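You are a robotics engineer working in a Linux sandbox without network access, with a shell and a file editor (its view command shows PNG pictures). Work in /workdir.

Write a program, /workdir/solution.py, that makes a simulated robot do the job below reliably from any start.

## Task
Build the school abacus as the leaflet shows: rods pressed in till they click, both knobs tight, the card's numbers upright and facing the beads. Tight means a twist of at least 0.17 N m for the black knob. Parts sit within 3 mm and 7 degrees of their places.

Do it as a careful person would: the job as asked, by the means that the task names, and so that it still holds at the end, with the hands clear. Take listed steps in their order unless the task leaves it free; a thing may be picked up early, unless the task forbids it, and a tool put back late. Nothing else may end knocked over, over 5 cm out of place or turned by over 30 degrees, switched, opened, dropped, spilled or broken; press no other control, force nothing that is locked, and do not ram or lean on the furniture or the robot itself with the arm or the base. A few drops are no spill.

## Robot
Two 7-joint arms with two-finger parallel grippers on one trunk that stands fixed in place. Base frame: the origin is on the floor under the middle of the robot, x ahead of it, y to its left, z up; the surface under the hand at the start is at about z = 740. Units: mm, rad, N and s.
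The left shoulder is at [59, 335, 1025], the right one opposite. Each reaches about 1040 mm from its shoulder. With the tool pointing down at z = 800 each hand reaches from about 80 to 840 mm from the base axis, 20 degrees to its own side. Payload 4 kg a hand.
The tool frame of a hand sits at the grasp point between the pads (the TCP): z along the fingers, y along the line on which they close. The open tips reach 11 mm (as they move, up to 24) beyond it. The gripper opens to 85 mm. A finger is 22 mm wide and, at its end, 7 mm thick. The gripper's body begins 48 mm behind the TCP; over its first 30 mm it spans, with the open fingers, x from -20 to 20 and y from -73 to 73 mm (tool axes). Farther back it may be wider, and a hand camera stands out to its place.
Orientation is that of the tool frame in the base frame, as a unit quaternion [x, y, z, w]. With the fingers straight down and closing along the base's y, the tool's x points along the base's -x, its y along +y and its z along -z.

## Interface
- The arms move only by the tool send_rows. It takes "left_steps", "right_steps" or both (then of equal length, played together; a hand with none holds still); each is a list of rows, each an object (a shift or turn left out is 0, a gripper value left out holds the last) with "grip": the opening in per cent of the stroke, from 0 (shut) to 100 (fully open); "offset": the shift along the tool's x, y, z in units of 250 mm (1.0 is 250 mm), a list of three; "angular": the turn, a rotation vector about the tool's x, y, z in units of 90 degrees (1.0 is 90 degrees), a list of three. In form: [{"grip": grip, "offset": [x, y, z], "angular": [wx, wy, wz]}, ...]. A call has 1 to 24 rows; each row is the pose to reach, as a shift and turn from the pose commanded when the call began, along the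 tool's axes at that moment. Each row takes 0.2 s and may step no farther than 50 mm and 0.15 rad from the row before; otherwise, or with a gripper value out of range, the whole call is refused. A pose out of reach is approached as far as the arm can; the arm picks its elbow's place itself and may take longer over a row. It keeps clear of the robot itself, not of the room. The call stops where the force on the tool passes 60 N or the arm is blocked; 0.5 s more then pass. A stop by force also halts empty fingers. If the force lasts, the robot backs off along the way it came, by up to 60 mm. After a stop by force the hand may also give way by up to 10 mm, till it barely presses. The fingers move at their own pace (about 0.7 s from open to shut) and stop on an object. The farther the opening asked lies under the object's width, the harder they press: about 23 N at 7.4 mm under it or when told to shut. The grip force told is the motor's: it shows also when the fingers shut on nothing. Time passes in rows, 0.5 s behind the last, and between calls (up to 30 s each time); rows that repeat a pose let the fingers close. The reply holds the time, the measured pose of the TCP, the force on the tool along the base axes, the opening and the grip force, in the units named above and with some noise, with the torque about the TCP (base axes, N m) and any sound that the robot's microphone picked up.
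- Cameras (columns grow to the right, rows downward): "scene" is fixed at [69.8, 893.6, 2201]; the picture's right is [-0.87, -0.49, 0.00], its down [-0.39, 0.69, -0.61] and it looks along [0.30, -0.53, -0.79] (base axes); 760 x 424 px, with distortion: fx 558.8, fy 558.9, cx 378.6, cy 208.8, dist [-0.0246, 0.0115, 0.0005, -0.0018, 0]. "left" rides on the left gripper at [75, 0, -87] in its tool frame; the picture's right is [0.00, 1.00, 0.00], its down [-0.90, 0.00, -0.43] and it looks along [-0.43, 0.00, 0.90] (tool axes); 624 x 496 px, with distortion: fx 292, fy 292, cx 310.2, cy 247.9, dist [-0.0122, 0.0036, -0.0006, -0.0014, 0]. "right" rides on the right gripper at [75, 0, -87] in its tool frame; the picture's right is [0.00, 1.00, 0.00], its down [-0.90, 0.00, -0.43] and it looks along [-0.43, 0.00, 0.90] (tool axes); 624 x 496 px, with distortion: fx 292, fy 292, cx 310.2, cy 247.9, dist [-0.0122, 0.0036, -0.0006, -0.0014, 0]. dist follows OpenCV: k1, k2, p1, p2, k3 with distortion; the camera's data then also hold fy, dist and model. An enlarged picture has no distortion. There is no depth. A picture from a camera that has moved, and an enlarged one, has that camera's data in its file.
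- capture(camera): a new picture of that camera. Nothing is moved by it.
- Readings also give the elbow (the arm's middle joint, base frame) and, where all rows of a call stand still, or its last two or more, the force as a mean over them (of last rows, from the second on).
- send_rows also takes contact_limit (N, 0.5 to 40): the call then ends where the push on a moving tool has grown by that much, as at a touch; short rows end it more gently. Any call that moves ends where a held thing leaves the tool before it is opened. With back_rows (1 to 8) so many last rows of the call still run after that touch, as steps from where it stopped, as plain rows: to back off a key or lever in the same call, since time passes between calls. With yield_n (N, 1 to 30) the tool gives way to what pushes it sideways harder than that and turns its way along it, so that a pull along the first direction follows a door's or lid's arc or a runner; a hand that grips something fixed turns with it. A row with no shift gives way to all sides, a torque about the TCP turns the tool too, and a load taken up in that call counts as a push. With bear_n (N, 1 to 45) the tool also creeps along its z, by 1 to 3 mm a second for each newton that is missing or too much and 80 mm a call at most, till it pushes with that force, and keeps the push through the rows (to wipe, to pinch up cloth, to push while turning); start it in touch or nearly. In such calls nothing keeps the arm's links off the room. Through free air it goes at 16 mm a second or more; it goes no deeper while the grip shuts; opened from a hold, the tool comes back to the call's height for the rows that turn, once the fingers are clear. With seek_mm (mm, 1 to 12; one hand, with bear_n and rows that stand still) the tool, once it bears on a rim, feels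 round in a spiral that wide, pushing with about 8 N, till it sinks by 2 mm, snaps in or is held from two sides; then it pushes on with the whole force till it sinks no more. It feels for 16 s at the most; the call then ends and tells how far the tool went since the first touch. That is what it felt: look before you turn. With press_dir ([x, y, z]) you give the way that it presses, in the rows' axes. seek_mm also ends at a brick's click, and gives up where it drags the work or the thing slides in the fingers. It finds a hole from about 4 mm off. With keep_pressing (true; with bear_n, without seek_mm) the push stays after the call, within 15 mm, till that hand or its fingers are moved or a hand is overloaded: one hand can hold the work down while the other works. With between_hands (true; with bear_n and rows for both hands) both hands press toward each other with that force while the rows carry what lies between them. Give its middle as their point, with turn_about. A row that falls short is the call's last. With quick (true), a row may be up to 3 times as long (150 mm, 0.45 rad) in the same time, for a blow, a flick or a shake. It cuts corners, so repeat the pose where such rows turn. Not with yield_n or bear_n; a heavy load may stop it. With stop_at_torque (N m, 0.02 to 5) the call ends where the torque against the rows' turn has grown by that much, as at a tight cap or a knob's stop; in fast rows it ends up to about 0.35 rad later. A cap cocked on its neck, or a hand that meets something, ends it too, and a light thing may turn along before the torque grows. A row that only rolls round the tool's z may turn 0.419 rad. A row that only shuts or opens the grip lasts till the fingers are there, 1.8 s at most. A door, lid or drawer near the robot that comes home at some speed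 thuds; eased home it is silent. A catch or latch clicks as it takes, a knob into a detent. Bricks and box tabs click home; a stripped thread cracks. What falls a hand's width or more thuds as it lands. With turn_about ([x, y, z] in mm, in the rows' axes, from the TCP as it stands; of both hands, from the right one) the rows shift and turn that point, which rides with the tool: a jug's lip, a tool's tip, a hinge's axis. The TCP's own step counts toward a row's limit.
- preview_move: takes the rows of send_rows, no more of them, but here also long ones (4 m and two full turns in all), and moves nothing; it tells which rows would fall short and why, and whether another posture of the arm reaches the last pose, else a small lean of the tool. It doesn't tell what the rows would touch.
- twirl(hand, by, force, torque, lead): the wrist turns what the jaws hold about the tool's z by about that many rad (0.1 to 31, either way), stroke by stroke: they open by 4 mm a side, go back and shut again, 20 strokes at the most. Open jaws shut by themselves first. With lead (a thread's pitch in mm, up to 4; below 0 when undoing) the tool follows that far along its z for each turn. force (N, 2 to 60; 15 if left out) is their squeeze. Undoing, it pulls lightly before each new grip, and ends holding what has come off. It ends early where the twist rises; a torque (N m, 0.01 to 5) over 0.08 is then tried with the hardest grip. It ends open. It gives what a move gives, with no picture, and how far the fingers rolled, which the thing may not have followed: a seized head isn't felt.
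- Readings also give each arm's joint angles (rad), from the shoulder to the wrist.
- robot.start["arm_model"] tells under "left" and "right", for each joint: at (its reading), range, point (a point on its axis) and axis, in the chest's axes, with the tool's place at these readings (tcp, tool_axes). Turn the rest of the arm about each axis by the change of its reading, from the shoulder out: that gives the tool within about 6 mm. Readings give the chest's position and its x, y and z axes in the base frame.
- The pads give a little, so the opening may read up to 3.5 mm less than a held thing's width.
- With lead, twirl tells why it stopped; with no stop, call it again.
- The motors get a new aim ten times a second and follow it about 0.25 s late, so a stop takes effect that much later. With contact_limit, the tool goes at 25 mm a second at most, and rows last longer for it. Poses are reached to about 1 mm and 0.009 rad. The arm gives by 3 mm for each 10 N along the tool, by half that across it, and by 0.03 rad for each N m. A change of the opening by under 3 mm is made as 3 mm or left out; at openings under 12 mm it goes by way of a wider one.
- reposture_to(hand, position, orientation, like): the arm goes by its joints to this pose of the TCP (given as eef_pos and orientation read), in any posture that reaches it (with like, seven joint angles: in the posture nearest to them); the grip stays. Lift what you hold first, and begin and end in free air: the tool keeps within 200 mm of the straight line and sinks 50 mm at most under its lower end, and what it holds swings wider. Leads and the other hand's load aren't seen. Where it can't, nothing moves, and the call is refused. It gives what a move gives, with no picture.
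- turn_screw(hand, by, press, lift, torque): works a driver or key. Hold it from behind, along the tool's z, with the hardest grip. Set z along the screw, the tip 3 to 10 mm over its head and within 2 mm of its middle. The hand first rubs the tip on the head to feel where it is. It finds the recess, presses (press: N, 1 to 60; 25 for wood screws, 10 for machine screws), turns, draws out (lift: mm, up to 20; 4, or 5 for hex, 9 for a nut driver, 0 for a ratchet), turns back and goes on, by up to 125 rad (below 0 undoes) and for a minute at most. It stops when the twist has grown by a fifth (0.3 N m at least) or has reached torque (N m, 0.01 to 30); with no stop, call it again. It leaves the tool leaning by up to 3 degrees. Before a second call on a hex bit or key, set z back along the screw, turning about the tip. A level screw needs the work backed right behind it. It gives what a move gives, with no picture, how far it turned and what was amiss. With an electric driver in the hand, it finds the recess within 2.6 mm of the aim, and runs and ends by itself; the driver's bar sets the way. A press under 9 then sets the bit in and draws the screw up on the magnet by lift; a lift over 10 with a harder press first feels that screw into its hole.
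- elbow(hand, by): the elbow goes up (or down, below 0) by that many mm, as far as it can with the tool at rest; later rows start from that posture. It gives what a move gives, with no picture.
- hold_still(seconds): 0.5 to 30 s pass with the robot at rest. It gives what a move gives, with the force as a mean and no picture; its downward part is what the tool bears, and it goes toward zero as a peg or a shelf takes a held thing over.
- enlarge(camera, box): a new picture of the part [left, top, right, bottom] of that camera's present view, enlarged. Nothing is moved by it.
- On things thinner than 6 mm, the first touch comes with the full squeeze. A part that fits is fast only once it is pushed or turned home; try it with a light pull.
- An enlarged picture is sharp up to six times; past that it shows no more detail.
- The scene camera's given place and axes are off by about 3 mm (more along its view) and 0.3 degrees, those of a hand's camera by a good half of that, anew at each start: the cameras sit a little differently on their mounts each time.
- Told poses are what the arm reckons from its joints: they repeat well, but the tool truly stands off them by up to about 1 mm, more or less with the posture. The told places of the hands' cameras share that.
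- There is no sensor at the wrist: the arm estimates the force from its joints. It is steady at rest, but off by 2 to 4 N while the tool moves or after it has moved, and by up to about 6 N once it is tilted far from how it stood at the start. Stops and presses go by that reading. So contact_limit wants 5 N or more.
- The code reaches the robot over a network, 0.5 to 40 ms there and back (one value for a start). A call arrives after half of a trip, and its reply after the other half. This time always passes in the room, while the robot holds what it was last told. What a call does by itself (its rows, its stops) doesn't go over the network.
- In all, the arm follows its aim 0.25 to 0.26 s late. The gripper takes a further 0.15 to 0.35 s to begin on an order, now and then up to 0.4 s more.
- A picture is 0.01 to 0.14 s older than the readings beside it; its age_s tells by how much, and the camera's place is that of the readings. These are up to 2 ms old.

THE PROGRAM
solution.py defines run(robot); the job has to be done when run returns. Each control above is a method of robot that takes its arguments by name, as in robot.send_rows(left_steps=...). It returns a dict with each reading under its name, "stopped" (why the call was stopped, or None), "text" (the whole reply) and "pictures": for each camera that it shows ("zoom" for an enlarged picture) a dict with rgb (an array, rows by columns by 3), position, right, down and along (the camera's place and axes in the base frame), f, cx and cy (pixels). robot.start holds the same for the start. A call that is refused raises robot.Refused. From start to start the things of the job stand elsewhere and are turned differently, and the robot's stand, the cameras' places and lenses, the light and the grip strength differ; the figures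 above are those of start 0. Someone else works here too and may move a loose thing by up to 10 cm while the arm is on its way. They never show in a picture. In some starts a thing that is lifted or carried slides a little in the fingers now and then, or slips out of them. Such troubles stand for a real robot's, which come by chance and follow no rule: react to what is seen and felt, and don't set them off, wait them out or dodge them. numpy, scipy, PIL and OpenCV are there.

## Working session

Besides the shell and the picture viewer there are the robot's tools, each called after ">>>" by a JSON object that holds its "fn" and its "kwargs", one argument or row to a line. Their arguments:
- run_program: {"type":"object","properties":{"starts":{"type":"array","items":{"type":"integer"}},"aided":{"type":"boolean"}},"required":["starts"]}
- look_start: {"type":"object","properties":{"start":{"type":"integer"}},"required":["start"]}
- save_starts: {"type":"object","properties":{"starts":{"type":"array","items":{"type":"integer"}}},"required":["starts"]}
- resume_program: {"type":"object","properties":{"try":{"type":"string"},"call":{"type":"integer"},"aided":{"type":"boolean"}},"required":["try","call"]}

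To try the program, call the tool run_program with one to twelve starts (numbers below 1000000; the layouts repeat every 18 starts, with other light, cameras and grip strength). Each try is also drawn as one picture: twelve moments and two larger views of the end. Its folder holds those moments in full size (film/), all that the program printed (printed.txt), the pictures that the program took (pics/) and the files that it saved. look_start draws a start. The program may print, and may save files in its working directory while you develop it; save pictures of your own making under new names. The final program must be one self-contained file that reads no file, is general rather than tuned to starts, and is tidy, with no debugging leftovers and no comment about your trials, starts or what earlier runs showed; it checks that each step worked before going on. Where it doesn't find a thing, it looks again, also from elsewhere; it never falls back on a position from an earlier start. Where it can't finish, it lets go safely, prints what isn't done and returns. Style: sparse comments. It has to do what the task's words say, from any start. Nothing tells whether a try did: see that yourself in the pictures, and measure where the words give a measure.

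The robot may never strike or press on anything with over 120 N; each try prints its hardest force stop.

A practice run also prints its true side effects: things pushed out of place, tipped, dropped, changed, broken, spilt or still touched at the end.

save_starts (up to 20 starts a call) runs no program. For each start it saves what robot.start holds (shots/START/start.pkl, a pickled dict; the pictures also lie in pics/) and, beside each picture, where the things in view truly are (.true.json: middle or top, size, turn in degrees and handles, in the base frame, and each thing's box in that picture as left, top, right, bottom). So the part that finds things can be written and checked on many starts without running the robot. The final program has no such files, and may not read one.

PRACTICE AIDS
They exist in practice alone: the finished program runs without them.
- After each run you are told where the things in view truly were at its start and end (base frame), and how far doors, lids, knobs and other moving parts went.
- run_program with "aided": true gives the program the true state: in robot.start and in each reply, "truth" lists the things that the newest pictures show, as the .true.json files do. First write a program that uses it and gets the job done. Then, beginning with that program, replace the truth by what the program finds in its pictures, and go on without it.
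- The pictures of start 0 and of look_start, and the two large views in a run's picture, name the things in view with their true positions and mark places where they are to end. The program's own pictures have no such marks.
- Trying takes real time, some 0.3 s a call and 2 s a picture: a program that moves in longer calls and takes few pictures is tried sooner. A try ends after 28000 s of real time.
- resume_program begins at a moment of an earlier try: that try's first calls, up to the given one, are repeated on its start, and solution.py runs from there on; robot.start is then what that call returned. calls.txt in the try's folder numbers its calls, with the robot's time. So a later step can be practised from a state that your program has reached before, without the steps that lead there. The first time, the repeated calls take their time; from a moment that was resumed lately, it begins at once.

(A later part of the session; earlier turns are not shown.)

```bash
cd /workdir && cat src/b_vision.py src/b_vision2.py
```

```text
# The kit, in its own frame: origin in the middle of the row of holes on the base's top,
# u toward the card's slot, v toward the red rod, w up.
BASE_TOP = 774.0
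TRAY_W, TABLE_W = -22.0, -34.0
COLUMNS = {"red": 72.0, "yellow": 24.0, "green": -24.0, "blue": -72.0}
BEADS = {"red": 3, "yellow": 2, "green": 4, "blue": 2}
TRAY = (-132, 148), (-380, 380)
POSTS, POST_W, STUD_W, ROD_W = (-118.0, 118.0), 71.0, 91.0, 78.0
HOLDER, HOLDER_HOLES = (-86.2, -270.4, 4.0), (-70.0, -23.33, 23.33, 70.0)
RAIL_REST, RAIL_HOLES = (-92.0, 0.0, -4.0), (-118.0, -72.0, -24.0, 24.0, 72.0, 118.0)
SLOT_U, SLOT_W = 35.5, -14.0
CARD_REST, CARD_PITCH, FIELDS_W = (88.7, -270.0, TRAY_W), 47.5, 112.7
RAIL_W, KNOB_W, PITCH, ROD_HALF = 81.0, 99.0, 1.0, 46.0
FLOORS = (TABLE_W, TRAY_W, -10.0, -4.0, 0.0, 4.0)
PEGS = [(u, v) for u in (-95, -25, 45, 115) for v in (205, 268, 331)] + [(-13, -228), (-13, -306)]
LABEL_U, LABEL_W, LABEL_AREA = -22.85, 0.4, 310.0
TINT = {"red": 0.1, "yellow": 0.14, "green": 0.08, "blue": 0.08}
HUE_LEVEL = {"red": 0.46, "yellow": 0.56, "green": 0.2, "blue": 0.2}


# A round part: radius and height of its corners and their rounding; radius and height of a ring on its face.
Shape = namedtuple("Shape", "corners rounding ring width")
KNOB = Shape(((12.3, 5.2), (9.0, 9.0)), 0.0, (9.0, 8.7), 25.0)
BEAD = Shape(((9.3, 2.5),), 4.5, (5.3, 6.9), 28.0)
LEVEL = math.cos(13 * DEG)

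# axis: the way that its top faces; None until it has been seen from close by.
Thing = namedtuple("Thing", "kind p axis")


class Kit(namedtuple("Kit", "origin yaw")):
    @property
    def axes(self):
        return np.column_stack([heading(self.yaw), heading(self.yaw + 90 * DEG), UP])

    def at(self, *local):
        return self.origin + np.array(local[0] if len(local) == 1 else local, float) @ self.axes.T

    def local(self, p):
        return (p - self.origin) @ self.axes


class View:
    """A picture with its camera's geometry; white is the colour that the table has in this camera."""

    def __init__(self, picture, white, turn=np.eye(3), shift=np.zeros(3)):
        self.picture = picture
        told = np.array([picture["right"], picture["down"], picture["along"]], float)
        self.told = Rotation.from_matrix(told).as_matrix()
        self.axes = turn @ self.told
        self.eye = np.array(picture["position"]) + shift @ self.told
        self.f = picture["f"]
        self.K = np.array([[self.f, 0, picture["cx"]], [0, picture.get("fy", self.f), picture["cy"]], [0, 0, 1]])
        self.dist = np.array(picture.get("dist", np.zeros(5)), float)
        self.rgb = cv2.GaussianBlur((picture["rgb"] / white).astype(np.float32), (0, 0), 0.8)
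        self.grey = self.rgb.mean(axis=2)
        self.height, self.width = self.grey.shape

    def project(self, points):
        points = np.asarray(points, float)
        c = (points - self.eye) @ self.axes.T
        x, y = np.moveaxis(c[..., :2] / np.maximum(c[..., 2:], 1.0), -1, 0)
        k1, k2, p1, p2, k3 = self.dist
        r2 = np.minimum(x * x + y * y, 3.0)
        scale = 1 + r2 * (k1 + r2 * (k2 + r2 * k3))
        x, y = (x * scale + 2 * p1 * x * y + p2 * (r2 + 2 * x * x),
                y * scale + p1 * (r2 + 2 * y * y) + 2 * p2 * x * y)
        return np.stack([self.K[0, 0] * x + self.K[0, 2], self.K[1, 1] * y + self.K[1, 2]], axis=-1)

    def sights(self, pixels):
        flat = cv2.undistortPoints(np.asarray(pixels, float).reshape(-1, 1, 2), self.K, self.dist)[:, 0]
        return unit(np.column_stack([flat, np.ones(len(flat))])).reshape(np.shape(pixels)[:-1] + (3,))

    def rays(self, pixels):
        return self.sights(pixels) @ self.axes

    def on_level(self, pixels, z):
        rays = self.rays(pixels)
        return self.eye + rays * (z - self.eye[2]) / np.minimum(rays[..., 2:], -0.02)

    def shows(self, points, margin=2):
        x, y = np.moveaxis(self.project(points), -1, 0)
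        return (x > margin) & (x < self.width - 1 - margin) & (y > margin) & (y < self.height - 1 - margin)

    def sample(self, image, points):
        pixels = self.project(points).astype(np.float32)
        rows = pixels.reshape(-1, pixels.shape[-2], 2)
        values = cv2.remap(image, rows[..., 0], rows[..., 1], cv2.INTER_LINEAR, borderMode=cv2.BORDER_REPLICATE)
        return values.reshape(pixels.shape[:-1] + image.shape[2:])

    def hue(self, colour):
        """Positive where the picture has one of the kit's four colours."""
        r, g, b = np.moveaxis(self.rgb, 2, 0)
        if colour == "red":
            share = (r - np.maximum(g, b)) / (r + 0.04)
        elif colour == "yellow":
            share = np.minimum((np.minimum(r, g) - b) / (g + 0.04), 0.56 + 2 * (g - 0.62 * r) / (r + 0.04))
            share = np.minimum(share, 0.56 + 2 * (r - 0.9 * g) / (g + 0.04))
        elif colour == "green":
            share = (g - np.maximum(r, b)) / (g + 0.06)
        else:
            share = (b - np.maximum(r, g)) / (b + 0.06)
        return share - HUE_LEVEL[colour]


def white_of(picture):
    """The colour of the table: the brighter part of what lies in front of the hand."""
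    rgb = cv2.blur(picture["rgb"], (5, 5))[:285:3, ::3].reshape(-1, 3).astype(float) + 1
    cast = np.median(rgb / rgb.mean(axis=1, keepdims=True), axis=0)
    level = (rgb / cast).min(axis=1)
    bright = level > np.percentile(level, 85)
    return np.median(rgb[bright], axis=0)


def disc(radius):
    return cv2.getStructuringElement(cv2.MORPH_ELLIPSE, (2 * radius + 1,) * 2)


def blobs(mask, least=12):
    contours, _ = cv2.findContours(mask.astype(np.uint8), cv2.RETR_EXTERNAL, cv2.CHAIN_APPROX_NONE)
    return [c[:, 0].astype(float) for c in contours if cv2.contourArea(c) >= least]


def patches(view, colour, z):
    """Middle, area and convexity of each patch of that colour, as if it lay on the level z."""
    found = []
    for contour in blobs(view.hue(colour) > 0):
        if contour.min() < 1 or (contour.max(axis=0) > vec(view.width, view.height) - 2).any():
            continue
        middle = contour.mean(axis=0)
        outline = view.on_level(contour + 0.5 * unit(contour - middle + 1e-6), z)[:, :2].astype(np.float32)
        m = cv2.moments(outline)
        if m["m00"] > 1:
            hull = cv2.contourArea(cv2.convexHull(outline))
            found.append((vec(m["m10"] / m["m00"], m["m01"] / m["m00"], z), m["m00"], m["m00"] / hull))
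    return found


def find_kit(view):
    """The kit's rough place, from the four colour labels on the base."""
    seen = {c: [p for p, area, _ in patches(view, c, BASE_TOP) if 0.4 < area / LABEL_AREA < 1.5] for c in COLUMNS}
    best, best_error = None, 12.0
    for first, last in (("red", "blue"), ("red", "green"), ("yellow", "blue")):
        for a in seen[first]:
            for b in seen[last]:
                yaw = math.atan2(b[0] - a[0], a[1] - b[1])
                kit = Kit(np.zeros(3), yaw)
                kit = Kit((a + b) / 2 - kit.at(LABEL_U, (COLUMNS[first] + COLUMNS[last]) / 2, 0), yaw)
                error = sum(min([8.0] + [np.linalg.norm(p - kit.at(LABEL_U, v, 0)) for p in seen[c]])
                            for c, v in COLUMNS.items())
                if error < best_error and abs(yaw) < 60 * DEG:
                    best, best_error = kit, error
    return best


def top_view(view, kit, step):
    """A grid over the table, and which of its points show clear of the fingers."""
    grid = kit.at(np.stack(np.meshgrid(np.arange(-240, 260, step), np.arange(-640, 640, step), [TRAY_W + 2],
                                       indexing="ij"), axis=-1)[:, :, 0])
    sights = (grid - view.eye) @ view.axes.T
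    return grid, view.shows(grid) & (sights[..., 1] < CLEAR_OF_FINGERS * sights[..., 2])


def spot_things(view, kit):
    """Kind and rough middle of each bead and knob in a wide picture."""
    grid, shown = top_view(view, kit, 2)
    bright = np.where(shown, view.sample(view.rgb.max(axis=2), grid), 0).astype(np.float32)
    near, far = (cv2.morphologyEx(bright, cv2.MORPH_CLOSE, disc(radius)) for radius in (3, 11))
    masks = {colour: view.sample(view.hue(colour), grid) > 0 for colour in COLUMNS}
    masks["knob"] = (near < 0.58 * far) & (near < 0.5) & (view.sample(np.ptp(view.rgb, axis=2), grid) < 0.06)
    whole = cv2.erode(shown.astype(np.uint8), disc(6))
    found = []
    for kind, mask in masks.items():
        mask = cv2.morphologyEx((mask & shown).astype(np.uint8), cv2.MORPH_CLOSE, disc(3))
        depth = 2 * cv2.distanceTransform(mask, cv2.DIST_L2, 5)
        smooth = cv2.GaussianBlur(depth, (0, 0), 1.5)
        while smooth.max() > 5:
            cell = np.unravel_index(smooth.argmax(), smooth.shape)
            if depth[cell] < 21 and whole[cell]:
                found.append(Thing(kind, grid[cell], None))
            cv2.circle(smooth, (int(cell[1]), int(cell[0])), 10, 0, -1)
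    return found


def shape_of(kind):
    return KNOB if kind == "knob" else BEAD


def alike(thing, other, within):
    return thing.kind == other.kind and np.linalg.norm((thing.p - other.p)[:2]) < within


def extent(kind, along):
    """How far a part reaches from its middle in a direction; along is that direction's share along its axis."""
    shape, along = shape_of(kind), np.minimum(np.abs(along), 1.0)
    return np.max([r * np.sqrt(1 - along ** 2) + h * along for r, h in shape.corners], axis=0) + shape.rounding


def square_to(direction):
    return np.linalg.svd(direction[None])[2][1:]


def nearest_blob(view, kind, near):
    """Where the line of sight to the part that shows nearest to a point meets that point's level."""
    plane = square_to(near - view.eye)
    steps = np.arange(-40, 40, 0.5)
    grid = near + steps[:, None, None] * plane[0] + steps[:, None] * plane[1]
    if kind == "knob":
        grey = view.sample(view.grey, grid)
        mask = (grey < 0.6 * np.percentile(grey, 60)) & (view.sample(np.ptp(view.rgb, axis=2), grid) < 0.09)
    else:
        mask = view.sample(view.hue(kind), grid) > 0
    cover = cv2.filter2D((mask & view.shows(grid)).astype(np.float32), -1, disc(26) / disc(26).sum())
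    cell = np.unravel_index((cover - np.linalg.norm(grid - near, axis=2) / 120).argmax(), cover.shape)
    return view.on_level(view.project(grid[cell]), near[2]) if cover[cell] > 0.3 else None


def edge_images(view, kind):
    """One image that rises across the part's outline, and one that shows the ring on its face."""
    shade = np.log(view.grey + 0.15)
    if kind == "knob":
        return shade, shade
    # A bead's glossy rim mirrors the table and keeps only a faint tint.
    tint = cv2.blur(view.hue(kind), (3, 3)) + HUE_LEVEL[kind]
    return -0.5 * np.clip(tint / (2 * TINT[kind]), 0, 1), shade


def match(view, images, kind, p, axis, blur):
    """For each guess of a part's middle and axis: how well its outline and its ring lie on edges."""
    shape = shape_of(kind)
    plane = square_to(p.mean(axis=0) - view.eye)
    normal = circle(32)[:, :2] @ plane
    along = axis @ normal.T
    across = unit(normal - along[..., None] * axis[:, None] + 1e-9)
    corners = np.array(shape.corners)
    corner = corners[(np.stack([np.sqrt(np.abs(1 - along ** 2)), np.abs(along)], axis=-1) @ corners.T).argmax(axis=-1)]
    rim = (p[:, None] + corner[..., :1] * across + shape.rounding * normal
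           + corner[..., 1:] * np.sign(along)[..., None] * axis[:, None])
    rise = view.sample(images[0], rim + blur * normal) - view.sample(images[0], rim - blur * normal)
    radius, height = shape.ring
    face = p + height * np.sign((axis * (view.eye - p)).sum(axis=1, keepdims=True)) * axis
    first = unit(np.cross(axis, plane[0] + 0.01 * plane[1]))
    spokes = circle(24)[:, :2] @ np.stack([first, np.cross(axis, first)], axis=1)
    outer, inner = (view.sample(images[1], face[:, None] + (radius + way) * spokes) for way in (blur, -blur))
    ring = np.minimum(np.abs(outer - inner), 0.25).mean(axis=1)
    return np.clip(rise, -0.2, 0.5).mean(axis=1) + (1.0 if kind == "knob" else 0.6) * ring


def bore_shade(view, p, axis):
    """How dark a knob's face is in the middle against the ring round it; 1 if the face is turned away."""
    if axis @ unit(view.eye - p) < 0.3:
        return 1.0
    plane = square_to(axis)
    face = p + 9 * axis + np.concatenate([[[0, 0]], 1.2 * circle(6)[:, :2]])[:, None] @ plane
    middle = view.sample(view.grey, face + 1.2 * circle(12)[:, :2] @ plane).mean(axis=1)
    ring = np.median(view.sample(view.grey, face + 6 * circle(24)[:, :2] @ plane), axis=1)
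    return float(((middle + 0.01) / (ring + 0.01)).min())


def fit_thing(kind, views, near, relief):
    """A bead or knob at rest near a point, from views of several sides; None unless its shape fits."""
    middles = [nearest_blob(view, kind, near) for view in views]
    if any(middle is None for middle in middles):
        return None
    begin = np.mean(middles, axis=0)
    floors = relief.floors(begin) or [relief.kit.origin[2] + TRAY_W]
    images = [edge_images(view, kind) for view in views]
    rng, fits = np.random.default_rng(0), []
    for floor, axis in product(floors, [UP, UP, *unit(circle(6) + UP), *circle(8)[:4]]):
        best, spread = np.tile(np.concatenate([begin[:2], [0], axis]), (15, 1)), vec(2.5, 2.5, 0.6, 0.25, 0.25, 0.25)
        for blur in (2.0, 1.5, 1.1, 0.8, 0.6, 0.5, 0.5, 0.5):
            x = np.concatenate([best, best.repeat(9, axis=0) + spread * rng.standard_normal((135, 6))])
            axes = unit(x[:, 3:])
            p = np.column_stack([x[:, :2], floor + extent(kind, axes[:, 2]) + x[:, 2]])
            score = np.mean([match(*seen, kind, p, axes, blur) for seen in zip(views, images)], axis=0)
            order = np.argsort(0.008 * x[:, 2] ** 2 - score)
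            best, spread = x[order[:15]], 0.7 * spread
        fits.append((score[order[0]] - 0.008 * best[0, 2] ** 2, p[order[0]], axes[order[0]], floor))
    score, p, axis, floor = max(fits, key=lambda fit: fit[0] + 0.02 * (abs(fit[2][2]) > LEVEL))
    if score < 0.2:
        return None
    axis = axis * np.sign(axis[2])
    if kind == "knob":
        above, below = (min(bore_shade(view, p, way) for view in views) for way in (axis, -axis))
        axis = -axis if above < min(below, 0.55) else axis
    if abs(axis[2]) > LEVEL:
        p, axis = vec(p[0], p[1], floor + extent(kind, 1.0)), UP * np.sign(axis[2])
    return Thing(kind, p, axis)
```

```bash
cd /workdir && cat src/b_vision3.py src/b_vision4.py src/e_plan.py
```

```text
def ring_marks(radius, count=24):
    """Points of a level outline about the origin, and their outward normals."""
    return radius * circle(count), circle(count)


def box_marks(deep, wide, count=8):
    shares = np.linspace(-0.75, 0.75, count)
    points = [(side * deep / 2, s * wide / 2, 0) for side in (-1, 1) for s in shares]
    points += [(s * deep / 2, side * wide / 2, 0) for side in (-1, 1) for s in shares]
    return np.array(points), np.repeat([(-1.0, 0, 0), (1, 0, 0), (0, -1, 0), (0, 1, 0)], count, axis=0)


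def settle(view, image, place, marks, span):
    """Shift a level outline by up to span till the image rises most across it; its middle and the median rise."""
    points, normals = (part @ place.axes.T for part in marks)
    middle, step = place.origin, max(span / 6, 0.3)
    grid = np.array([(a, b, 0) for a in range(-6, 7) for b in range(-6, 7)], float)
    while step > 0.03:
        guesses = middle + step * grid
        reach = max(0.45, step) * normals
        rise = (view.sample(image, guesses[:, None] + points + reach)
                - view.sample(image, guesses[:, None] + points - reach))
        best = np.tanh(2 * rise).mean(axis=1).argmax()
        middle, step = guesses[best], step / 3
    whole = view.shows(middle + points, 3).all()
    return middle, float(np.percentile(rise[best], 25)) if whole else 0.0


def row_place(found, yaw):
    """The frame in which points that were found lie at their places along its v; yaw is kept if one is alone."""
    along, points = (np.array(part) for part in zip(*found))
    if len(found) > 1:
        way = (along - along.mean()) @ (points - points.mean(axis=0))
        yaw = math.atan2(-way[0], way[1])
    return Kit(points.mean(axis=0) - along.mean() * heading(yaw + 90 * DEG), yaw)


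def find_labels(view, kit, span=5.0):
    """The place along the base and the middle of each label that shows whole."""
    found = []
    for colour, v in COLUMNS.items():
        image = -np.clip(view.hue(colour), -0.25, 0.25)
        middle, quality = settle(view, image, Kit(kit.at(LABEL_U, v, LABEL_W), kit.yaw), box_marks(12, 26), span)
        if quality > 0.12:
            found.append((v, middle))
    return found


def fit_eye(views, kit):
    """How the camera truly sits on its mount, from views of the labels from several sides."""
    sights = [[(vec(LABEL_U, v, LABEL_W), unit(view.axes @ (p - view.eye))) for v, p in find_labels(view, kit)]
              for view in views]
    if sum(len(s) >= 2 for s in sights) < 3:
        return None

    def misfit(x):
        turn = Rotation.from_rotvec(x[:3]).as_matrix()
        place = Kit(vec(x[6], x[7], BASE_TOP + x[8]), x[9])
        errors = [x[:3] / (0.15 * DEG), x[3:6] / (1.5, 1.5, 2.5), x[8:9] / 0.6, x[10:] / 0.2]
        for k, view in enumerate(views):
            eye = view.picture["position"] + x[3:6] @ view.told + x[10 + 3 * k:13 + 3 * k]
            errors += [np.cross(turn @ view.told @ (place.at(label) - eye), sight) / 0.08 for label, sight in sights[k]]
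        return np.concatenate(errors)

    guess = np.concatenate([np.zeros(6), kit.origin[:2], [0, kit.yaw], np.zeros(3 * len(views))])
    x = least_squares(misfit, guess, loss="soft_l1", f_scale=2.0, x_scale="jac").x
    return Rotation.from_rotvec(x[:3]).as_matrix(), x[3:6], Kit(vec(x[6], x[7], BASE_TOP + x[8]), x[9])


def find_card(view, near):
    """The middle and the turn of the row of number fields on the card, which is about at near."""
    places, rays = (1.5 - np.arange(4)) * CARD_PITCH, []
    v, w = np.meshgrid(np.arange(-36, 36, 0.25), np.arange(-40, 40, 0.25))
    for colour, place in zip(COLUMNS, places):
        grid = near.at(np.stack([0 * v, v + place, w], axis=-1))
        mask = (view.sample(view.hue(colour), grid) > 0) & view.shows(grid)
        mask = cv2.morphologyEx(mask.astype(np.uint8), cv2.MORPH_CLOSE, disc(8))
        hulls = [cv2.convexHull(c.astype(np.float32)) for c in blobs(mask, 4000)]
        fields = [cv2.moments(h) for h in hulls if 34 * 4 < np.ptp(h[:, 0, 0]) < 52 * 4]
        if not fields:
            return None
        m = max(fields, key=lambda m: m["m01"] / m["m00"])
        rays.append(unit(near.at(0, place - 36 + m["m10"] / m["m00"] / 4, m["m01"] / m["m00"] / 4 - 40) - view.eye))

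    def misfit(x):
        return np.cross(Kit(x[:3], x[3]).at(np.outer(places, (0, 1, 0))) - view.eye, rays).ravel()

    fit = least_squares(misfit, [*near.origin, near.yaw])
    return Kit(fit.x[:3], fit.x[3]) if np.abs(fit.fun).max() < 1.5 else None


def track(view, thing):
    """Shift a part on its level till it fits the picture; its middle and its score."""
    images, rng = edge_images(view, thing.kind), np.random.default_rng(0)
    best, spread = np.tile(thing.p, (15, 1)), vec(2, 2, 0)
    for blur in (2.0, 1.5, 1.1, 0.8, 0.6, 0.5, 0.5, 0.5):
        p = np.concatenate([best, best.repeat(19, axis=0) + spread * rng.standard_normal((285, 3))])
        score = match(view, images, thing.kind, p, np.tile(thing.axis, (len(p), 1)), blur)
        best, spread = p[np.argsort(-score)[:15]], 0.6 * spread
    return best[0], float(score.max())


def count_beads(view, kit, colour):
    """How many beads sit on a rod: the far side of each one's top shows over those under it."""
    foot, hue = kit.at(0, COLUMNS[colour], 0), view.hue(colour)
    away = math.atan2(*(foot - view.eye)[1::-1])
    ring = np.array([radius * heading(away + side * turn * DEG)
                     for radius in (7, 8.5, 10) for side in (-1, 1) for turn in (35, 45, 55)])
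    shares = [(view.sample(hue, foot + 14 * (k + 1) * UP + ring) > 0).mean() for k in range(BEADS[colour])]
    return next((k for k, share in enumerate(shares) if share < 0.4), len(shares))


def find_holder(view, kit):
    r, _, b = np.moveaxis(view.rgb, 2, 0)
    bare = -2 * np.clip((r - b) / (r + 0.1), 0, 0.3)
    middle, quality = settle(view, bare, Kit(kit.at(HOLDER), kit.yaw), box_marks(31, 170, 14), 6.0)
    return Kit(middle, kit.yaw) if quality > 0.15 else None


def find_rail(view, near):
    """The middle of the rail's top and its turn, from its holes."""
    shade = np.log(view.grey + 0.15)
    holes = [(v, *settle(view, shade, Kit(near.at(0, v, 0), near.yaw), ring_marks(4.1), 6.0)) for v in RAIL_HOLES]
    found = [(v, p) for v, p, quality in holes if quality > 0.2]
    return row_place(found, near.yaw) if len(found) >= 4 else None


def shine(view, near):
    """The blue of a picture, in which steel stands out from wood, smoothed to suit things at that distance."""
    blur = 0.5 * view.f / np.linalg.norm(near - view.eye)
    return cv2.GaussianBlur(np.log(view.rgb[..., 2] + 0.1), (0, 0), blur)


def match_rod(view, image, p, axis):
    """For each guess of a rod's middle and axis: how well it lies on a bright ridge of its length."""
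    stations = np.concatenate([np.linspace(-42, 42, 22), [-52, -49, -46, 46, 49, 52]])
    line, normal = p[:, None] + stations[:, None] * axis[:, None], unit(np.cross(axis, view.eye - p))[:, None]
    across = np.array([view.sample(image, line + way * normal) for way in (-4.2, -2.6, -1, 0, 1, 2.6, 4.2)])
    ridge = np.clip(across[2:5].max(axis=0) - np.maximum(across[1], across[5]), -0.05, 0.2)
    outline = np.clip(across[[0, 6]] - across[[1, 5]], -0.05, 0.15).mean(axis=0)
    tint = np.ptp(view.sample(view.rgb, line), axis=2) / (view.sample(view.grey, line) + 0.05)
    fit = (ridge + outline * (ridge > 0.02)) * np.clip(1.6 - 6 * tint, 0, 1) * view.shows(line)
    return fit[:, :22].mean(axis=1) - 0.3 * np.maximum(fit[:, 22:], 0).mean(axis=1)


def rod_ends(p, axis):
    return p[..., None, :] + vec(-ROD_HALF, ROD_HALF)[:, None] * axis[..., None, :]


def refine_rod(views, ends, spread):
    """From guesses of a rod's two ends to the rod that fits the views best, and its score."""
    images, rng = [shine(view, ends[0, 0]) for view in views], np.random.default_rng(0)
    for scale in 0.75 ** np.arange(9):
        p, axis = ends.mean(axis=1), unit(ends[:, 1] - ends[:, 0])
        score = np.mean([match_rod(*seen, p, axis) for seen in zip(views, images)], axis=0)
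        best = np.argsort(-score)[:20]
        rod, p, axis = Thing("rod", p[best[0]], axis[best[0]]), p[best].repeat(15, 0), axis[best].repeat(15, 0)
        noise = scale * rng.standard_normal((len(p), 2, 4)) * (np.arange(len(p)) % 15 > 0)[:, None, None]
        ends = rod_ends(p + 10 * noise[:, 0, 3:] * axis, axis) + spread * noise[..., :3]
    return rod, float(score.max())


def spot_rods(view, kit):
    """Where a rod may lie in a picture, as if it lay on the tray; the likeliest place first."""
    grid, shown = top_view(view, kit, 1)
    ridges = cv2.morphologyEx(view.sample(shine(view, kit.origin), grid), cv2.MORPH_TOPHAT, disc(3)) > 0.11
    grey = view.sample(np.ptp(view.rgb, axis=2) / (view.grey + 0.05), grid) < 0.2
    lines = cv2.HoughLinesP((ridges & grey & shown).astype(np.uint8), 1, DEG, 20, minLineLength=28, maxLineGap=6)
    found = []
    for x1, y1, x2, y2 in [] if lines is None else lines.reshape(-1, 4):
        ends = grid[[y1, y2], [x1, x2]]
        offsets = [(ends.mean(axis=0) - rod.p, rod.axis) for rod, _ in found]
        if not any(abs(far @ axis) < ROD_HALF and np.linalg.norm(np.cross(far, axis)) < 4 for far, axis in offsets):
            found.append(refine_rod([view], ends[None], vec(1.2, 1.2, 0)))
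    return [rod for rod, score in sorted(found, key=lambda fit: -fit[1]) if score > 0.05 and kit.local(rod.p)[0] < 135]


def fit_rod(views, relief):
    """The rod that shows in all these close views; None unless its shape fits."""
    fits, heights = [], relief.kit.origin[2] + np.concatenate([np.arange(-32, 12, 2), np.arange(12, 70, 3)])
    for view in views:
        for rod in spot_rods(view, relief.kit)[:2]:
            pixels = view.project(rod_ends(rod.p, rod.axis))
            ends = np.array([view.on_level(pixels, z) for z in heights])
            fits.append(refine_rod(views, np.array(list(product(ends[:22, 0], ends[:, 1]))
                                                   + list(product(ends[22:, 0], ends[:22, 1]))), 1.0))
    rod, score = max(fits, key=lambda fit: fit[1], default=(None, 0))
    if score < 0.14 or abs(rod.axis[2]) > 0.9:
        return None
    # The shine lies over the rod's middle.
    rod = rod._replace(p=rod.p - 2.4 * UP)
    floors = [floor for floor in relief.floors(rod.p) if abs(rod.p[2] - floor - 3) < 4 and abs(rod.axis[2]) < 0.075]
    return Thing("rod", vec(*rod.p[:2], max(floors) + 3), unit(rod.axis * (1, 1, 0))) if floors else rod


# hold: where the part lies in the tool's frame; gap: the opening with which the fingers come.
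Grasp = namedtuple("Grasp", "cost arm pose hold gap width")
# above: the pose at which the part meets the rim of its seat; sink: how far the hand goes down from there.
Plan = namedtuple("Plan", "cost grasp above sink")
LEANS = [angle * DEG for angle in (0, 10, -10, 20, -20, 30, 40, -28, -35, 50)]
ROD_LEANS = np.arange(-35, 66, 5) * DEG
# The tilts (degrees) at which a part rests, from how far off it falls there, and what work is then left.
RESTS = {KNOB: ((0, 28, 0), (90, 18, 7), (180, 28, 14)), BEAD: ((0, 54, 0), (90, 8, 7), (180, 54, 0))}
# How far a long part may slide down in the fingers before it leaves them.
SLIDE = 40.0


def cheapest(options):
    return min((option for option in options if option and option.cost < math.inf),
               key=lambda option: option.cost, default=None)


class Planner(Bench):
    """Chooses the arm and the hand's poses."""

    def all_yaws(self):
        return self.kit.yaw + np.arange(-225, 226, 15) * DEG

    def grasp(self, arm, thing, relief, lean, yaws, centred=False):
        """The best way to take a bead or knob at this lean, by its rim or by its faces."""
        best = Grasp(math.inf, arm, None, None, None, None)
        for yaw in yaws:
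            skew = abs(thing.axis @ heading(yaw + 90 * DEG))
            if 0.45 < skew < 0.95:
                continue
            width = round(2 * extent(thing.kind, skew))
            tip = tip_reach(width)
            effort = arm.effort(holding(thing.p, yaw, lean, vec(0, 0, tip - 6.5)), 80) + 4 * min(skew, 1 - skew)
            for across, margin in product([0] if centred else [0, -3, 3, -6, 6], (5, 3, 1)):
                cost, gap = effort + abs(across) / 4 + (5 - margin) ** 2 / 6, width + 5 + margin
                if cost < best.cost:
                    pose = holding(thing.p, yaw, lean, vec(across, 0, tip - 6.5))
                    pose = shifted(pose, max(0, 0.7 - relief.room(pose, hand_points(width, gap), margin)) * UP)
                    hold = (thing.p - pose.p) @ tool_axes(yaw, lean)
                    cost += (hold[2] - tip + 6.5) / 1.5
                    if cost < best.cost and tip - hold[2] > 0.3 and abs(hold[0]) < 7.5:
                        best = Grasp(cost, arm, pose, hold, gap, width)
        return best

    def plan_bead(self, thing):
        """From where a bead lies flat straight on to its rod."""
        relief, ahead = self.relief(thing.p, thing), self.relief()
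        tip = self.kit.at(0, COLUMNS[thing.kind], ROD_W + 7)
        drop = ROD_W + 7 - 14 * self.stacks[thing.kind] - 8.5
        plans = []
        for arm, lean in product(self.arms, LEANS[:7]):
            if plans and cheapest(plans).cost < abs(lean) / (20 * DEG):
                continue
            grasp = self.grasp(arm, thing, relief, lean, self.all_yaws())
            for yaw in self.all_yaws() if grasp.pose else ():
                above = holding(tip, yaw, lean, grasp.hold)
                cost = grasp.cost + arm.effort(above, 20) + abs(lean) / (20 * DEG) + abs(yaw - grasp.pose.yaw) / 8
                if cost < math.inf:
                    sink = min(drop, ahead.room(above, hand_points(28, 36), 3) - 3)
                    if sink > 30:
                        plans.append(Plan(cost + (drop - sink) / 20 + 0.5 * (arm in self.parked), grasp, above, sink))
        return cheapest(plans)

    def plan_knob(self, thing, v):
        """From where a knob stands upright straight on to the post at v."""
        relief, plans = self.relief(thing.p, thing), []
        for arm in self.arms:
            grasp = self.grasp(arm, thing, relief, 0.0, self.all_yaws(), centred=True)
            if grasp.pose:
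                top = self.kit.at(0, v, STUD_W + 9)
                above = holding(top, arm.bearing(top) + arm.sign * 20 * DEG, 0.0, grasp.hold)
                plans.append(Plan(grasp.cost + 2 * arm.effort(above, 13), grasp, above, 3.5))
        return cheapest(plans)

    def plan_relay(self, thing, onward):
        """To a free place on the tray, turned so that it lies flat there, or at least nearer to that."""
        relief, options = self.relief(thing.p, thing), []
        near = (vec(0, 12, -12, 24, -24, 36, -36)[:, None] * DEG + math.tau * vec(-1, 0, 1)).ravel()
        ways = [self.all_yaws()] if abs(thing.axis[2]) > LEVEL else [
            wrap(math.atan2(thing.axis[1], thing.axis[0]) + quarter * 90 * DEG) + near for quarter in range(4)]
        for arm, lean, yaws in product(self.arms, LEANS, ways):
            grasp = self.grasp(arm, thing, relief, lean, yaws)
            for down, (rest, basin, work) in product(LEANS if grasp.pose else (), RESTS[shape_of(thing.kind)]):
                axis = tool_axes(0, down) @ (thing.axis @ tool_axes(grasp.pose.yaw, lean))
                topple = (math.acos(np.clip(axis[2], -1, 1)) / DEG - rest) / basin
                if abs(topple) < 1:
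                    cost = grasp.cost + 4 * topple ** 2 + work + (abs(lean) + abs(down)) / (50 * DEG)
                    options.append((cost, grasp, down, axis, rest if work else 0))
        plans = []
        for cost, *option in sorted(options, key=lambda option: option[0])[:40]:
            if not plans or cost < cheapest(plans).cost - 1:
                plan = self.free_place(thing, *option, onward)
                plans += [plan._replace(cost=plan.cost + cost)] if plan else []
        return cheapest(plans)

    def free_place(self, thing, grasp, lean, axis, rest, onward):
        """Where to let go of a held thing at this lean, at which it has that axis while the hand faces along x."""
        arm, relief = grasp.arm, self.relief(None, thing)
        spots = self.kit.at([(u, v, TRAY_W) for u in range(-100, 101, 10) for v in range(-350, 351, 10)])
        spots = spots[relief.height(spots, 32) < spots[:, 2] + 1]
        _, first = np.unique(np.round(self.kit.local(spots) / 40), axis=0, return_index=True)
        skin = hand_points(grasp.width, 42)
        options = []
        for spot, yaw in product(spots[first], self.all_yaws()[::2]):
            pose = holding(spot + (extent(thing.kind, axis[2]) + 1) * UP, yaw, lean, grasp.hold)
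            cost = arm.effort(pose, 80) + np.linalg.norm(spot - self.kit.origin) / 300 + abs(yaw - grasp.pose.yaw) / 8
            options.append((cost, spot, pose))
        barred = set()
        for cost, spot, pose in sorted(options, key=lambda option: option[0]):
            lack = max(0, 0.7 - relief.room(pose, skin, 8)) if cost < math.inf and tuple(spot) not in barred else 99
            if lack < 5:
                facing = wrap(pose.yaw + math.atan2(axis[1], axis[0]))
                after = Thing(thing.kind, spot + extent(thing.kind, math.cos(rest * DEG)) * UP,
                              heading(facing) if rest == 90 else UP)
                if rest != 90 and not onward(after):
                    barred.add(tuple(spot))
                elif rest != 90 or any(self.grasp(other, after, relief, 30 * DEG, facing + vec(-math.pi, math.pi)).cost < 4
                                       for other in self.arms):
                    return Plan(cost + lack / 3, grasp, shifted(pose, (lack + 20) * UP), 20)
        return None

    def rod_grasps(self, rod, turn, offsets):
        """Ways to take a lying rod, each with the lean that then tilts it up by turn on the camera's side."""
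        relief, options = self.relief(rod.p), []
        for arm, way, turns, after, offset in product(self.arms, (rod.axis, -rod.axis), (-1, 0, 1), ROD_LEANS, offsets):
            yaw, slant = math.atan2(way[1], way[0]) + turns * math.tau, after - turn
            pose = holding(rod.p + offset * way, yaw, slant + math.asin(way[2]), vec(0, 0, tip_reach(0) - 8))
            effort = arm.effort(pose, 80) if -36 * DEG < pose.lean < 66 * DEG else math.inf
            for gap, margin in ((18, 3), (13, 1)) if effort < math.inf else ():
                lack = max(0, -relief.room(pose, hand_points(6, gap), margin))
                bite = 8 * math.cos(slant) + 11 * abs(math.sin(slant)) - lack * math.hypot(*way[:2])
                if bite > 2.4:
                    hold = (rod.p - pose.p - lack * UP) @ tool_axes(yaw, pose.lean)
                    # The tips come down on the floor, so as to reach under the rod's middle.
                    options.append((Grasp(effort + 3 - margin + 6 / bite, arm,
                                          shifted(pose, max(0, lack - 1.2) * UP), hold, gap, 6), after))
        return options

    def plan_rod(self, rod, colour):
        """From where a rod lies flat straight into its hole: the hand leans over by a right angle on the way."""
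        relief, middle, plans = self.relief(), self.kit.at(0, COLUMNS[colour], ROD_HALF), []
        for up in (1, -1) if rod.axis[2] == 0 else ():
            for (grasp, lean), yaw in product(self.rod_grasps(rod, up * 90 * DEG, up * vec(14, 26)), self.all_yaws()):
                above = holding(middle, yaw, lean, grasp.hold)
                cost = grasp.cost + grasp.arm.effort(above, 60) + abs(yaw - grasp.pose.yaw) / 8
                plans.append(Plan(cost, grasp, above, 13))
        return next((plan for plan in sorted(plans, key=lambda plan: plan.cost)
                     if plan.cost < 7 and relief.room(plan.above, hand_points(17), 6) > 19), None)

    def plan_rod_relay(self, rod, colour):
        """To a free place on the tray from which a rod can be stood up."""
        options = self.rod_grasps(rod, 0, (0, 12, -12, 24, -24, 33, -33, 42, -42))
        if not options:
            return None
        grasp, lean = min(options, key=lambda option: option[0].cost + 4 * abs(option[1]) + abs(option[0].hold[0]) / 15)
        relief, plans = self.relief(), []
        for u, v, yaw in product(range(-105, 126, 15), range(-330, 331, 30), self.all_yaws()[::2]):
            after = Thing("rod", self.kit.at(u, v, TRAY_W + 3), heading(yaw))
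            line = after.p + np.outer(np.linspace(-45, 45, 7), after.axis)
            if relief.height(line, 16).max() < after.p[2] < relief.height(line).min() + 4:
                above = holding(after.p + 20 * UP, yaw, lean, grasp.hold)
                plans.append((Plan(grasp.arm.effort(above, 60) + math.hypot(u, v) / 300, grasp, above, 20), after))
        return next((plan for plan, after in sorted(plans, key=lambda option: option[0].cost) if plan.cost < 7
                     and relief.room(plan.above, hand_points(6, 26), 6) > 12 and self.plan_rod(after, colour)), None)

    def plan_carry(self, source, rim, sink, depth, gap, width, turns=False):
        """For a part that is gripped across the kit's u at source, and set in from rim; turns: it is round."""
        relief, hold, plans = self.relief(), vec(0, 0, depth), []
        for arm, side, lean in product(self.arms, (90 * DEG, -90 * DEG), LEANS[:7]):
            pose = holding(source.origin, source.yaw + side, lean, hold)
            cramped = relief.room(pose, hand_points(gap), 3) < 0
            grasp = Grasp(arm.effort(pose, 30 + SLIDE) + abs(lean) / (15 * DEG) + 8 * cramped, arm, pose, hold, gap, width)
            for yaw in self.all_yaws() if turns else [rim.yaw + side]:
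                above = holding(rim.origin, yaw, lean, hold)
                cost = grasp.cost + arm.effort(above, 15 + SLIDE) + abs(yaw - pose.yaw) / 8
                if cost < math.inf and relief.room(above, hand_points(width + 11), 2) > sink + 2:
                    plans.append(Plan(cost, grasp, above, sink))
        if not plans:
            raise Trouble("neither arm reaches it")
        return cheapest(plans)

    def plan_touch(self, p):
        """To come down on a point with the shut fingers."""
        hold = vec(0, 3.5, tip_reach(0))
        poses = [(arm, holding(p, arm.bearing(p) - arm.sign * 30 * DEG, lean, hold))
                 for arm in self.arms for lean in (0, 10 * DEG)]
        return cheapest(Plan(arm.effort(pose, 20) + 10 * pose.lean + 0.5 * (arm in self.parked),
                             Grasp(0, arm, pose, hold, 0, 0), pose, 0) for arm, pose in poses)
```

```bash
cd /workdir && cat trace.py tr.py tl.py ed.py exp_drop.py; cat fake.py
```

```text
# ---- dev tracer
import time as _t, pickle as _pk
_T=open('trace.txt','w'); _LOG=[]; _J=[]; _S=dict(n=0,t=0,pic=None,truth=None,job=None,depth=0)
def _w(*a): print('%4d %5.0f'%(_S['n'],_S['t']),' '*_S['depth'],*a,file=_T,flush=True)
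def _loc(p):
    k=_S['job'].kit
    return '(%.1f %.1f %.1f)'%tuple(k.local(np.array(p,float)) if k else p)
def _f(x):
    if isinstance(x,Thing): return '%s%s%s'%(x.kind,_loc(x.p),'' if x.axis is None else ' t%.0f/%.0f'%(math.acos(np.clip(x.axis[2],-1,1))/DEG,math.atan2(x.axis[1],x.axis[0])/DEG))
    if isinstance(x,Pose): return '%s y%.0f l%.0f'%(_loc(x.p),x.yaw/DEG,x.lean/DEG)
    if isinstance(x,Kit): return 'K%s %.2f'%(_loc(x.origin),x.yaw/DEG)
    if isinstance(x,Arm): return x.side[0]
    if isinstance(x,Grasp): return 'G[%s c%.1f %s hold%s gap%s]'%(x.arm.side[0],x.cost,_f(x.pose),np.round(x.hold,1),x.gap)
    if isinstance(x,Plan): return 'P[c%.1f %s above %s sink %s]'%(x.cost,_f(x.grasp),_f(x.above),x.sink and round(x.sink))
    if isinstance(x,(float,np.floating)): return '%.2f'%x
    if isinstance(x,(str,int)) or x is None: return str(x)
    if isinstance(x,tuple): return ' '.join(map(_f,x))
    if isinstance(x,View): return 'pic%s'%x.no
    return '.'
class _Robot:
    def __init__(s,r): s._r=r; s.start=r.start; s.Refused=r.Refused
    def __getattr__(s,name):
        def call(**k):
            _S['n']+=1
            try: r=getattr(s._r,name)(**k)
            except s.Refused as e: _w('REFUSED',name,e); raise
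            _S['t']=r.get('time_s',_S['t'])
            for sd in ('left','right'):
                j=r.get(sd+'_joint angles')
                if j and j!=_S.get(sd):
                    _J.append((_S['n'],sd,j,r[sd+'_eef_pos'],r[sd+'_orientation']))
                    if j[5]<0.25 and (_S.get(sd) or [0]*5+[1])[5]>=0.25: _w('WRIST',sd,np.round(j,2),_loc(r[sd+'_eef_pos']))
                    _S[sd]=j
            extra=[l for l in r['text'].split('\n') if l and not l.startswith(('left_','right_','chest','time_s'))]
            if r.get('pictures'):
                _S['truth']=r.get('truth')
            elif extra and not (len(extra)==1 and 'changed by as much as was asked' in extra[0]): _w('  !',name,' | '.join(extra)[:420])
            return r
        return call
_vi=View.__init__
def _view(s,picture,white,*a):
    _vi(s,picture,white,*a); s.no=_S['n']; s.truth=_S['truth']
    _LOG.append(dict(no=s.no,white=white,eye=a,kit=_S['job'] and _S['job'].kit and tuple(_S['job'].kit),truth=s.truth,
        picture=dict(picture,rgb=cv2.imencode('.jpg',picture['rgb'],[1,97,cv2.IMWRITE_JPEG_SAMPLING_FACTOR,cv2.IMWRITE_JPEG_SAMPLING_FACTOR_444])[1]),
        arms=_S['job'] and {a.side:(a.p,a.axes,a.gap) for a in _S['job'].arms},notes=[]))
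View.__init__=_view
def _note(view,*a):
    for e in _LOG[::-1]:
        if e['no']==view.no: e['notes'].append(a); return
def _plain(x): return [_plain(y) for y in x] if isinstance(x,(tuple,list)) else x if isinstance(x,(np.ndarray,str,float,int,type(None))) else None
def _wrapf(name):
    f=globals()[name]
    def g(*a,**k):
        r=f(*a,**k); views=[v for x in a for v in (x if isinstance(x,list) else [x]) if isinstance(v,View)]
        for v in views: _note(v,name,_plain(a),_plain(r))
        ex=''
        t=r[0] if isinstance(r,tuple) and isinstance(r[0],Thing) else r
        if name=='track': ex='d=%s'%np.round(r[0]-a[1].p,1)
        if isinstance(t,Thing) and views[-1].truth:
            T=[x for x in views[-1].truth if t.kind in x['name']]
            if T: x=min(T,key=lambda x:np.linalg.norm(t.p-x['centre'])); ex+=' err=%s t%s'%(np.round(t.p-x['centre'],1),x['tilt'])
        _w(name,'pic%d'%views[0].no,'->',_f(r),ex); return r
    globals()[name]=g
def _wrapm(cls,name,post=None,pre=True):
    f=getattr(cls,name)
    def g(s,*a,**k):
        n0=_S['n']
        if pre: _w(name,*map(_f,a))
        _S['depth']+=pre
        try: r=f(s,*a,**k)
        except Exception as e: _w('XX',name,repr(e)); raise
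        finally: _S['depth']-=pre
        if post and not (name=='survey_table' and _S['n']==n0): _w(name,'=',post(s,r,*a))
        return r
    setattr(cls,name,g)
for _n in ('fit_rod','fit_thing','track','find_holder','find_rail','find_card','count_beads'): _wrapf(_n)
for _n in ('attempt','take','carry','put_back','survey','untangle','inspect'): _wrapm(Job,_n)
_wrapm(Job,'feel_in',lambda s,r,*a:_loc(s.held.grasp.arm.p))
_wrapm(Job,'feel_height',lambda s,r,*a:_f(r),False)
_wrapm(Job,'orient',lambda s,r,arm,*a:'%s %s %.2f'%(arm.side,s.kit.origin.round(2),s.kit.yaw/DEG),False)
_wrapm(Job,'calibrate',lambda s,r,arm:'%s %s %s %.2f'%(arm.side,arm.eye_shift.round(1),s.kit.origin.round(2),s.kit.yaw/DEG),False)
_wrapm(Job,'survey_table',lambda s,r:' '.join(map(_f,s.loose)),False)
for _n in ('plan_relay','plan_rod_relay','find_rod'): _wrapm(Job,_n,lambda s,r,*a:_f(r),False)
_sr=spot_rods
def spot_rods(view,kit):
    r=_sr(view,kit); _w('spot_rods','pic%d'%view.no,*map(_f,r)); return r
_wrapm(Arm,'lower',lambda s,r,z,*a:'%s z%.1f (asked %.1f) F%s gap%.1f'%(_loc(s.p),r,z,s.force,s.gap),False)
_wrapm(Arm,'grip',lambda s,r,g:'%s -> %.1f at %s F%s'%(g,s.gap,_loc(s.p),s.force),False)
_ji=Job.__init__
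def _job(s,robot): _ji(s,robot); _S['job']=s
Job.__init__=_job
_run=run
def run(robot):
    t0=_t.time()
    try: _run(_Robot(robot))
    finally:
        _pk.dump(_LOG,open('log.pkl','wb')); _pk.dump(_J,open('joints.pkl','wb')); print('real',round(_t.time()-t0),'sim',_S['t'],'calls',_S['n'])
import sys,re
d=sys.argv[1]; a=int(sys.argv[2]) if len(sys.argv)>2 else 0; b=int(sys.argv[3]) if len(sys.argv)>3 else 99999
pat=sys.argv[4] if len(sys.argv)>4 else '.'
import glob
f=sorted(glob.glob(f'runs/*{d}*/trace.txt'))[-1]
for l in open(f):
    if not re.match(r'\s*\d+ ',l): continue
    n=int(l.split()[0])
    l=re.sub(r"(left|right) joints allow a turn about the tool's z of: \[.*?\]( \| )?",'',l.rstrip())
    l=re.sub(r"stopped in row \d+ \(\w+ hand\): the force on the tool changed by as much.*",'',l)
    if re.search(r'! send_rows\s*$',l) or not a<=n<=b or not re.search(pat,l): continue
    print(re.sub(r' +',' ',l)[:330])
from devlib import *
def tlog(d):
    f=sorted(glob.glob(f'runs/*{d}*/log.pkl'))[-1]; L=pickle.load(open(f,'rb')); out={}
    for e in L:
        e['picture']['rgb']=cv2.imdecode(e['picture']['rgb'],1)
        e['view']=View(e['picture'],e['white'],*e['eye']); e['kit']=e['kit'] and Kit(*e['kit']); out[e['no']]=e
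    return out
def show(d,nos,cols=4,scale=0.6,name='tmp/a.png'):
    L=tlog(d); ims=[]
    for n in nos:
        im=gam(L[n]['view']); cv2.putText(im,str(n),(5,25),0,0.9,(255,0,255),2); ims.append(im)
    montage(name,ims,cols,scale)
if __name__=='__main__': show(sys.argv[1],eval(sys.argv[2]),*map(eval,sys.argv[3:]))
def sub(f,a,b,n=1):
    s=open(f).read(); assert s.count(a)==n,(f,a,s.count(a))
    open(f,'w').write(s.replace(a,b))
def cut(f,a,b,new):
    """replace from the start of a up to (not including) b; b None = to the end"""
    s=open(f).read(); assert s.count(a)==1,(f,a,s.count(a)); i=s.index(a); j=len(s) if b is None else s.index(b,i+1)
    open(f,'w').write(s[:i]+new+s[j:])


_c0=Job.carry; _done=set()
def _carry(s,goal,slide=0.0):
    arm=s.held.grasp.arm
    if s.held.socket==26 and len(s.rods) not in _done and (len(s.rods)+int(s.kit.origin[0]*1000))%2 and (abs(s.kit.local(goal.p)[0])<20 or np.random.default_rng(int(s.kit.origin[1]*1000)%9973+len(s.rods)).random()<0.5):
        _done.add(len(s.rods)); rng=np.random.default_rng(int(abs(s.kit.origin[0]*1000))+len(s.rods))
        load=s.held.load; load=np.concatenate([load,load-slide*arm.aim_axes[2]])
        stops=[arm.aim]+s.way(arm,shifted(goal,slide*UP),load,None)
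        path=[p for a,b in zip(stops,stops[1:]) for p in between(a,b,35,0.125)[1:]]
        k=int(rng.integers(1,len(path)+1)); rows=[arm.row(p,None if j<k-2 else 14) for j,p in enumerate(path[:k+2])]
        arm.read(s.robot.send_rows(**{arm.side+'_steps':rows[:24]})); arm.resync(); arm.grip(0); _w('DROPPED',k,len(path),_loc(arm.p))
        raise Dropped('on purpose')
    return _c0(s,goal,slide)
Job.carry=_carry
_t0=Job.take
def _take(s,grasp,*a):
    _t0(s,grasp,*a)
Job.take=_take
_f0=Job.feel_in
def _feel(s,*a):
    arm=s.held.grasp.arm; r=s.robot.capture(camera=arm.side); T=[t for t in r.get('truth',[]) if 'rod' in t['name']]
    p=arm.p+arm.axes@s.held.grasp.hold
    T=[t for t in T if np.linalg.norm(p-t['centre'])<30]
    _w('HELD',[(np.round(t['centre']-p,1),t['tilt'],t['foot_top_z']) for t in T])
    return _f0(s,*a)
Job.feel_in=_feel
from devlib import *
import devlib, time, copy, traceback
G=devlib.__dict__
class Refused(Exception): pass
class Fake:
    Refused=Refused
    def __init__(s,i):
        s.start=pickle.load(open(f'shots/{i}/start.pkl','rb')); s.r={k:v for k,v in s.start.items() if k!='pictures'}
        s.t=0; s.width=0; s.calls=0; s.worst=0
    def send_rows(s,left_steps=None,right_steps=None,**o):
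        side='left' if left_steps else 'right'; rows=left_steps or right_steps
        assert len(rows)<=24
        p=np.array(s.r[side+'_eef_pos']); R=Rotation.from_quat(s.r[side+'_orientation'])
        lo,lr=np.zeros(3),Rotation.identity()
        for row in rows:
            off=250*np.array(row.get('offset',[0,0,0.])); rot=Rotation.from_rotvec(np.array(row.get('angular',[0,0,0.]))*math.pi/2)
            assert np.linalg.norm(off-lo)<=50 and (rot*lr.inv()).magnitude()<=0.15
            lo,lr=off,rot
            if 'grip' in row: s.r[side+'_finger_gap']=max(row['grip']*0.85,s.width if row['grip']==0 else 0); s.width=s.width if row['grip']==0 else 0
        s.r[side+'_eef_pos']=(p+R.apply(lo)).tolist(); s.r[side+'_orientation']=(R*lr).as_quat().tolist()
        s.t+=0.2*len(rows)+0.5; s.calls+=1
        return dict(s.r,stopped=None,text='heard: snap' if o.get('contact_limit',0)>=20 else '')
    def twirl(s,hand,**o):
        s.r[hand+'_finger_gap']=33; s.width=0
        return dict(s.r,stopped='x',text='the twist at the wrist rose')
def play(i,seed=0,knobs=None,verbose=True):
    rng=np.random.default_rng(seed+i); robot=Fake(i); kit=true_kit(i); T={}
    for c in ('scene','left','right'):
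        for t in json.load(open(f'shots/{i}/pics/000_{c}.true.json'))['things']:
            if 'bead' in t['name']: T[tuple(t['centre'])]=t
    world=[]
    for t in T.values():
        p=np.array(t['centre'],float)+(0,0,1)*np.array(t['tilt']==90); tilt=t['tilt']%180; tilt=min(tilt,180-tilt)*DEG; u,v,_=kit.local(p)
        az=(t['yaw']+90)*DEG+math.pi/2
        if 0<tilt<80*DEG: az=[math.pi,0,math.pi/2,-math.pi/2][int(np.argmax([-132-u,u-148,v-380,-380-v]))]+rng.uniform(-0.55,0.55)
        world.append(Thing(t['name'].split()[0],p,math.cos(tilt)*UP+math.sin(tilt)*heading(az)))
    job=Job(robot); job.kit=kit
    def rk():
        while True:
            u,v=rng.uniform(-175,70),rng.uniform(-430,-150); p=kit.at(u,v,0); R=job.relief(); h=R.height(p)
            if R.height(p,14)<=h and h<753 and all(np.linalg.norm((p-t.p)[:2])>27 for t in world): return vec(p[0],p[1],h+9)
    for k in range(2): world.append(Thing('knob',rk(),UP*(1 if rng.random()<0.7 else -1)))
    log=[]
    def setup():
        for a in job.arms: a.kit=kit
        job.loose=[Thing(t.kind,vec(*t.p[:2],754),None) for t in world]
    job.set_up=setup
    def st_():
        if not job.surveyed: setup(); job.surveyed=True
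    job.survey_table=st_
    fh=job.feel_height; job.feel_height=lambda p:fh(p)*0
    G['count_beads']=lambda v,k,c:job.stacks[c]
    Arm.look=lambda self,points=None: 1
    Arm.resync0=getattr(Arm,'resync0',Arm.resync)
    def resync(self):
        if hasattr(self,'aim'):
            yaw=self.aim.yaw; Arm.resync0(self); self.aim=self.aim._replace(yaw=yaw+wrap(self.aim.yaw-yaw))
        else: Arm.resync0(self)
    Arm.resync=resync
    G['find_labels']=lambda view,k,span=5:[(v,kit.at(LABEL_U,v,LABEL_W)) for v in COLUMNS.values()]
    G['find_holder']=lambda view,k:Kit(kit.at(HOLDER),0); G['find_rail']=lambda view,near:near; G['find_card']=lambda view,near:Kit(near.at(-1.5,0,0),0)
    G['track']=lambda view,thing,*a,**k:(thing.p,1.0)
    G['fit_thing']=lambda kind,views,near,k:min((t for t in world if t.kind==kind),key=lambda t:np.linalg.norm(t.p-near))
    st={}
    take0=job.take
    def take(grasp,*a):
        robot.width=grasp.width; take0(grasp,*a)
        g=grasp; log.append('%s%d%s'%(g.arm.side[0],round(g.pose.lean/DEG),'' if g.cost<2.5 else '(%.0f)'%g.cost))
    job.take=take
    pick0=job.pick
    def pick(thing,grasp):
        pick0(thing,grasp); world[:]=[t for t in world if t is not thing]; st['axis']=thing.axis@grasp.arm.axes
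    job.pick=pick
    pr0=job.plan_relay
    def pr(thing,on):
        t0=time.time(); plan=pr0(thing,on); st['plan']=plan
        log.append('[%s %s tilt %.0f %s %.0fs]'%(thing.kind,kit.local(thing.p)[:2].round().astype(int),math.acos(thing.axis[2])/DEG,plan and 'down %.0f c%.1f'%(plan.above.lean/DEG,plan.cost),time.time()-t0)); return plan
    job.plan_relay=pr
    relay0=job.relay
    def relay(thing,direct):
        m=relay0(thing,direct)
        if m is None: return m
        a=st['plan'].grasp.arm.axes@st['axis']
        a=a*np.sign(a[2]) if m.kind!='knob' else a
        a=UP if a[2]>(0.75 if m.kind=='knob' else 0.4) else unit(a*(1,1,0)) if abs(a[2])<0.4 else -UP if a[2]<-0.75 else None
        world.append(Thing(m.kind,vec(*m.p[:2],752+extent(m.kind,a[2])),a)); return m
    job.relay=relay
    mv=Arm.__dict__.get('move0') or Arm.move; Arm.move0=mv
    def move(self,*goals,**o):
        for a,b in zip((self.aim,)+goals,goals):
            if any(self.strain(p,True)==math.inf for p in between(a,b,30,0.2)): log.append('UNREACH%s'%np.round([*b.p,b.yaw/DEG,b.lean/DEG])); break
        return mv(self,*goals,**o)
    Arm.move=move
    J=G['Job']; G['Job']=lambda r:job
    t0=time.time()
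    try: run(robot)
    finally: G['Job']=J
    print(i,kit.origin[:2],'sim %.0f cpu %.0f calls %d'%(robot.t,time.time()-t0,robot.calls),' '.join(log),flush=True)
if __name__=='__main__':
    for i in eval(sys.argv[1]): play(i,int(sys.argv[2]) if len(sys.argv)>2 else 0)
```

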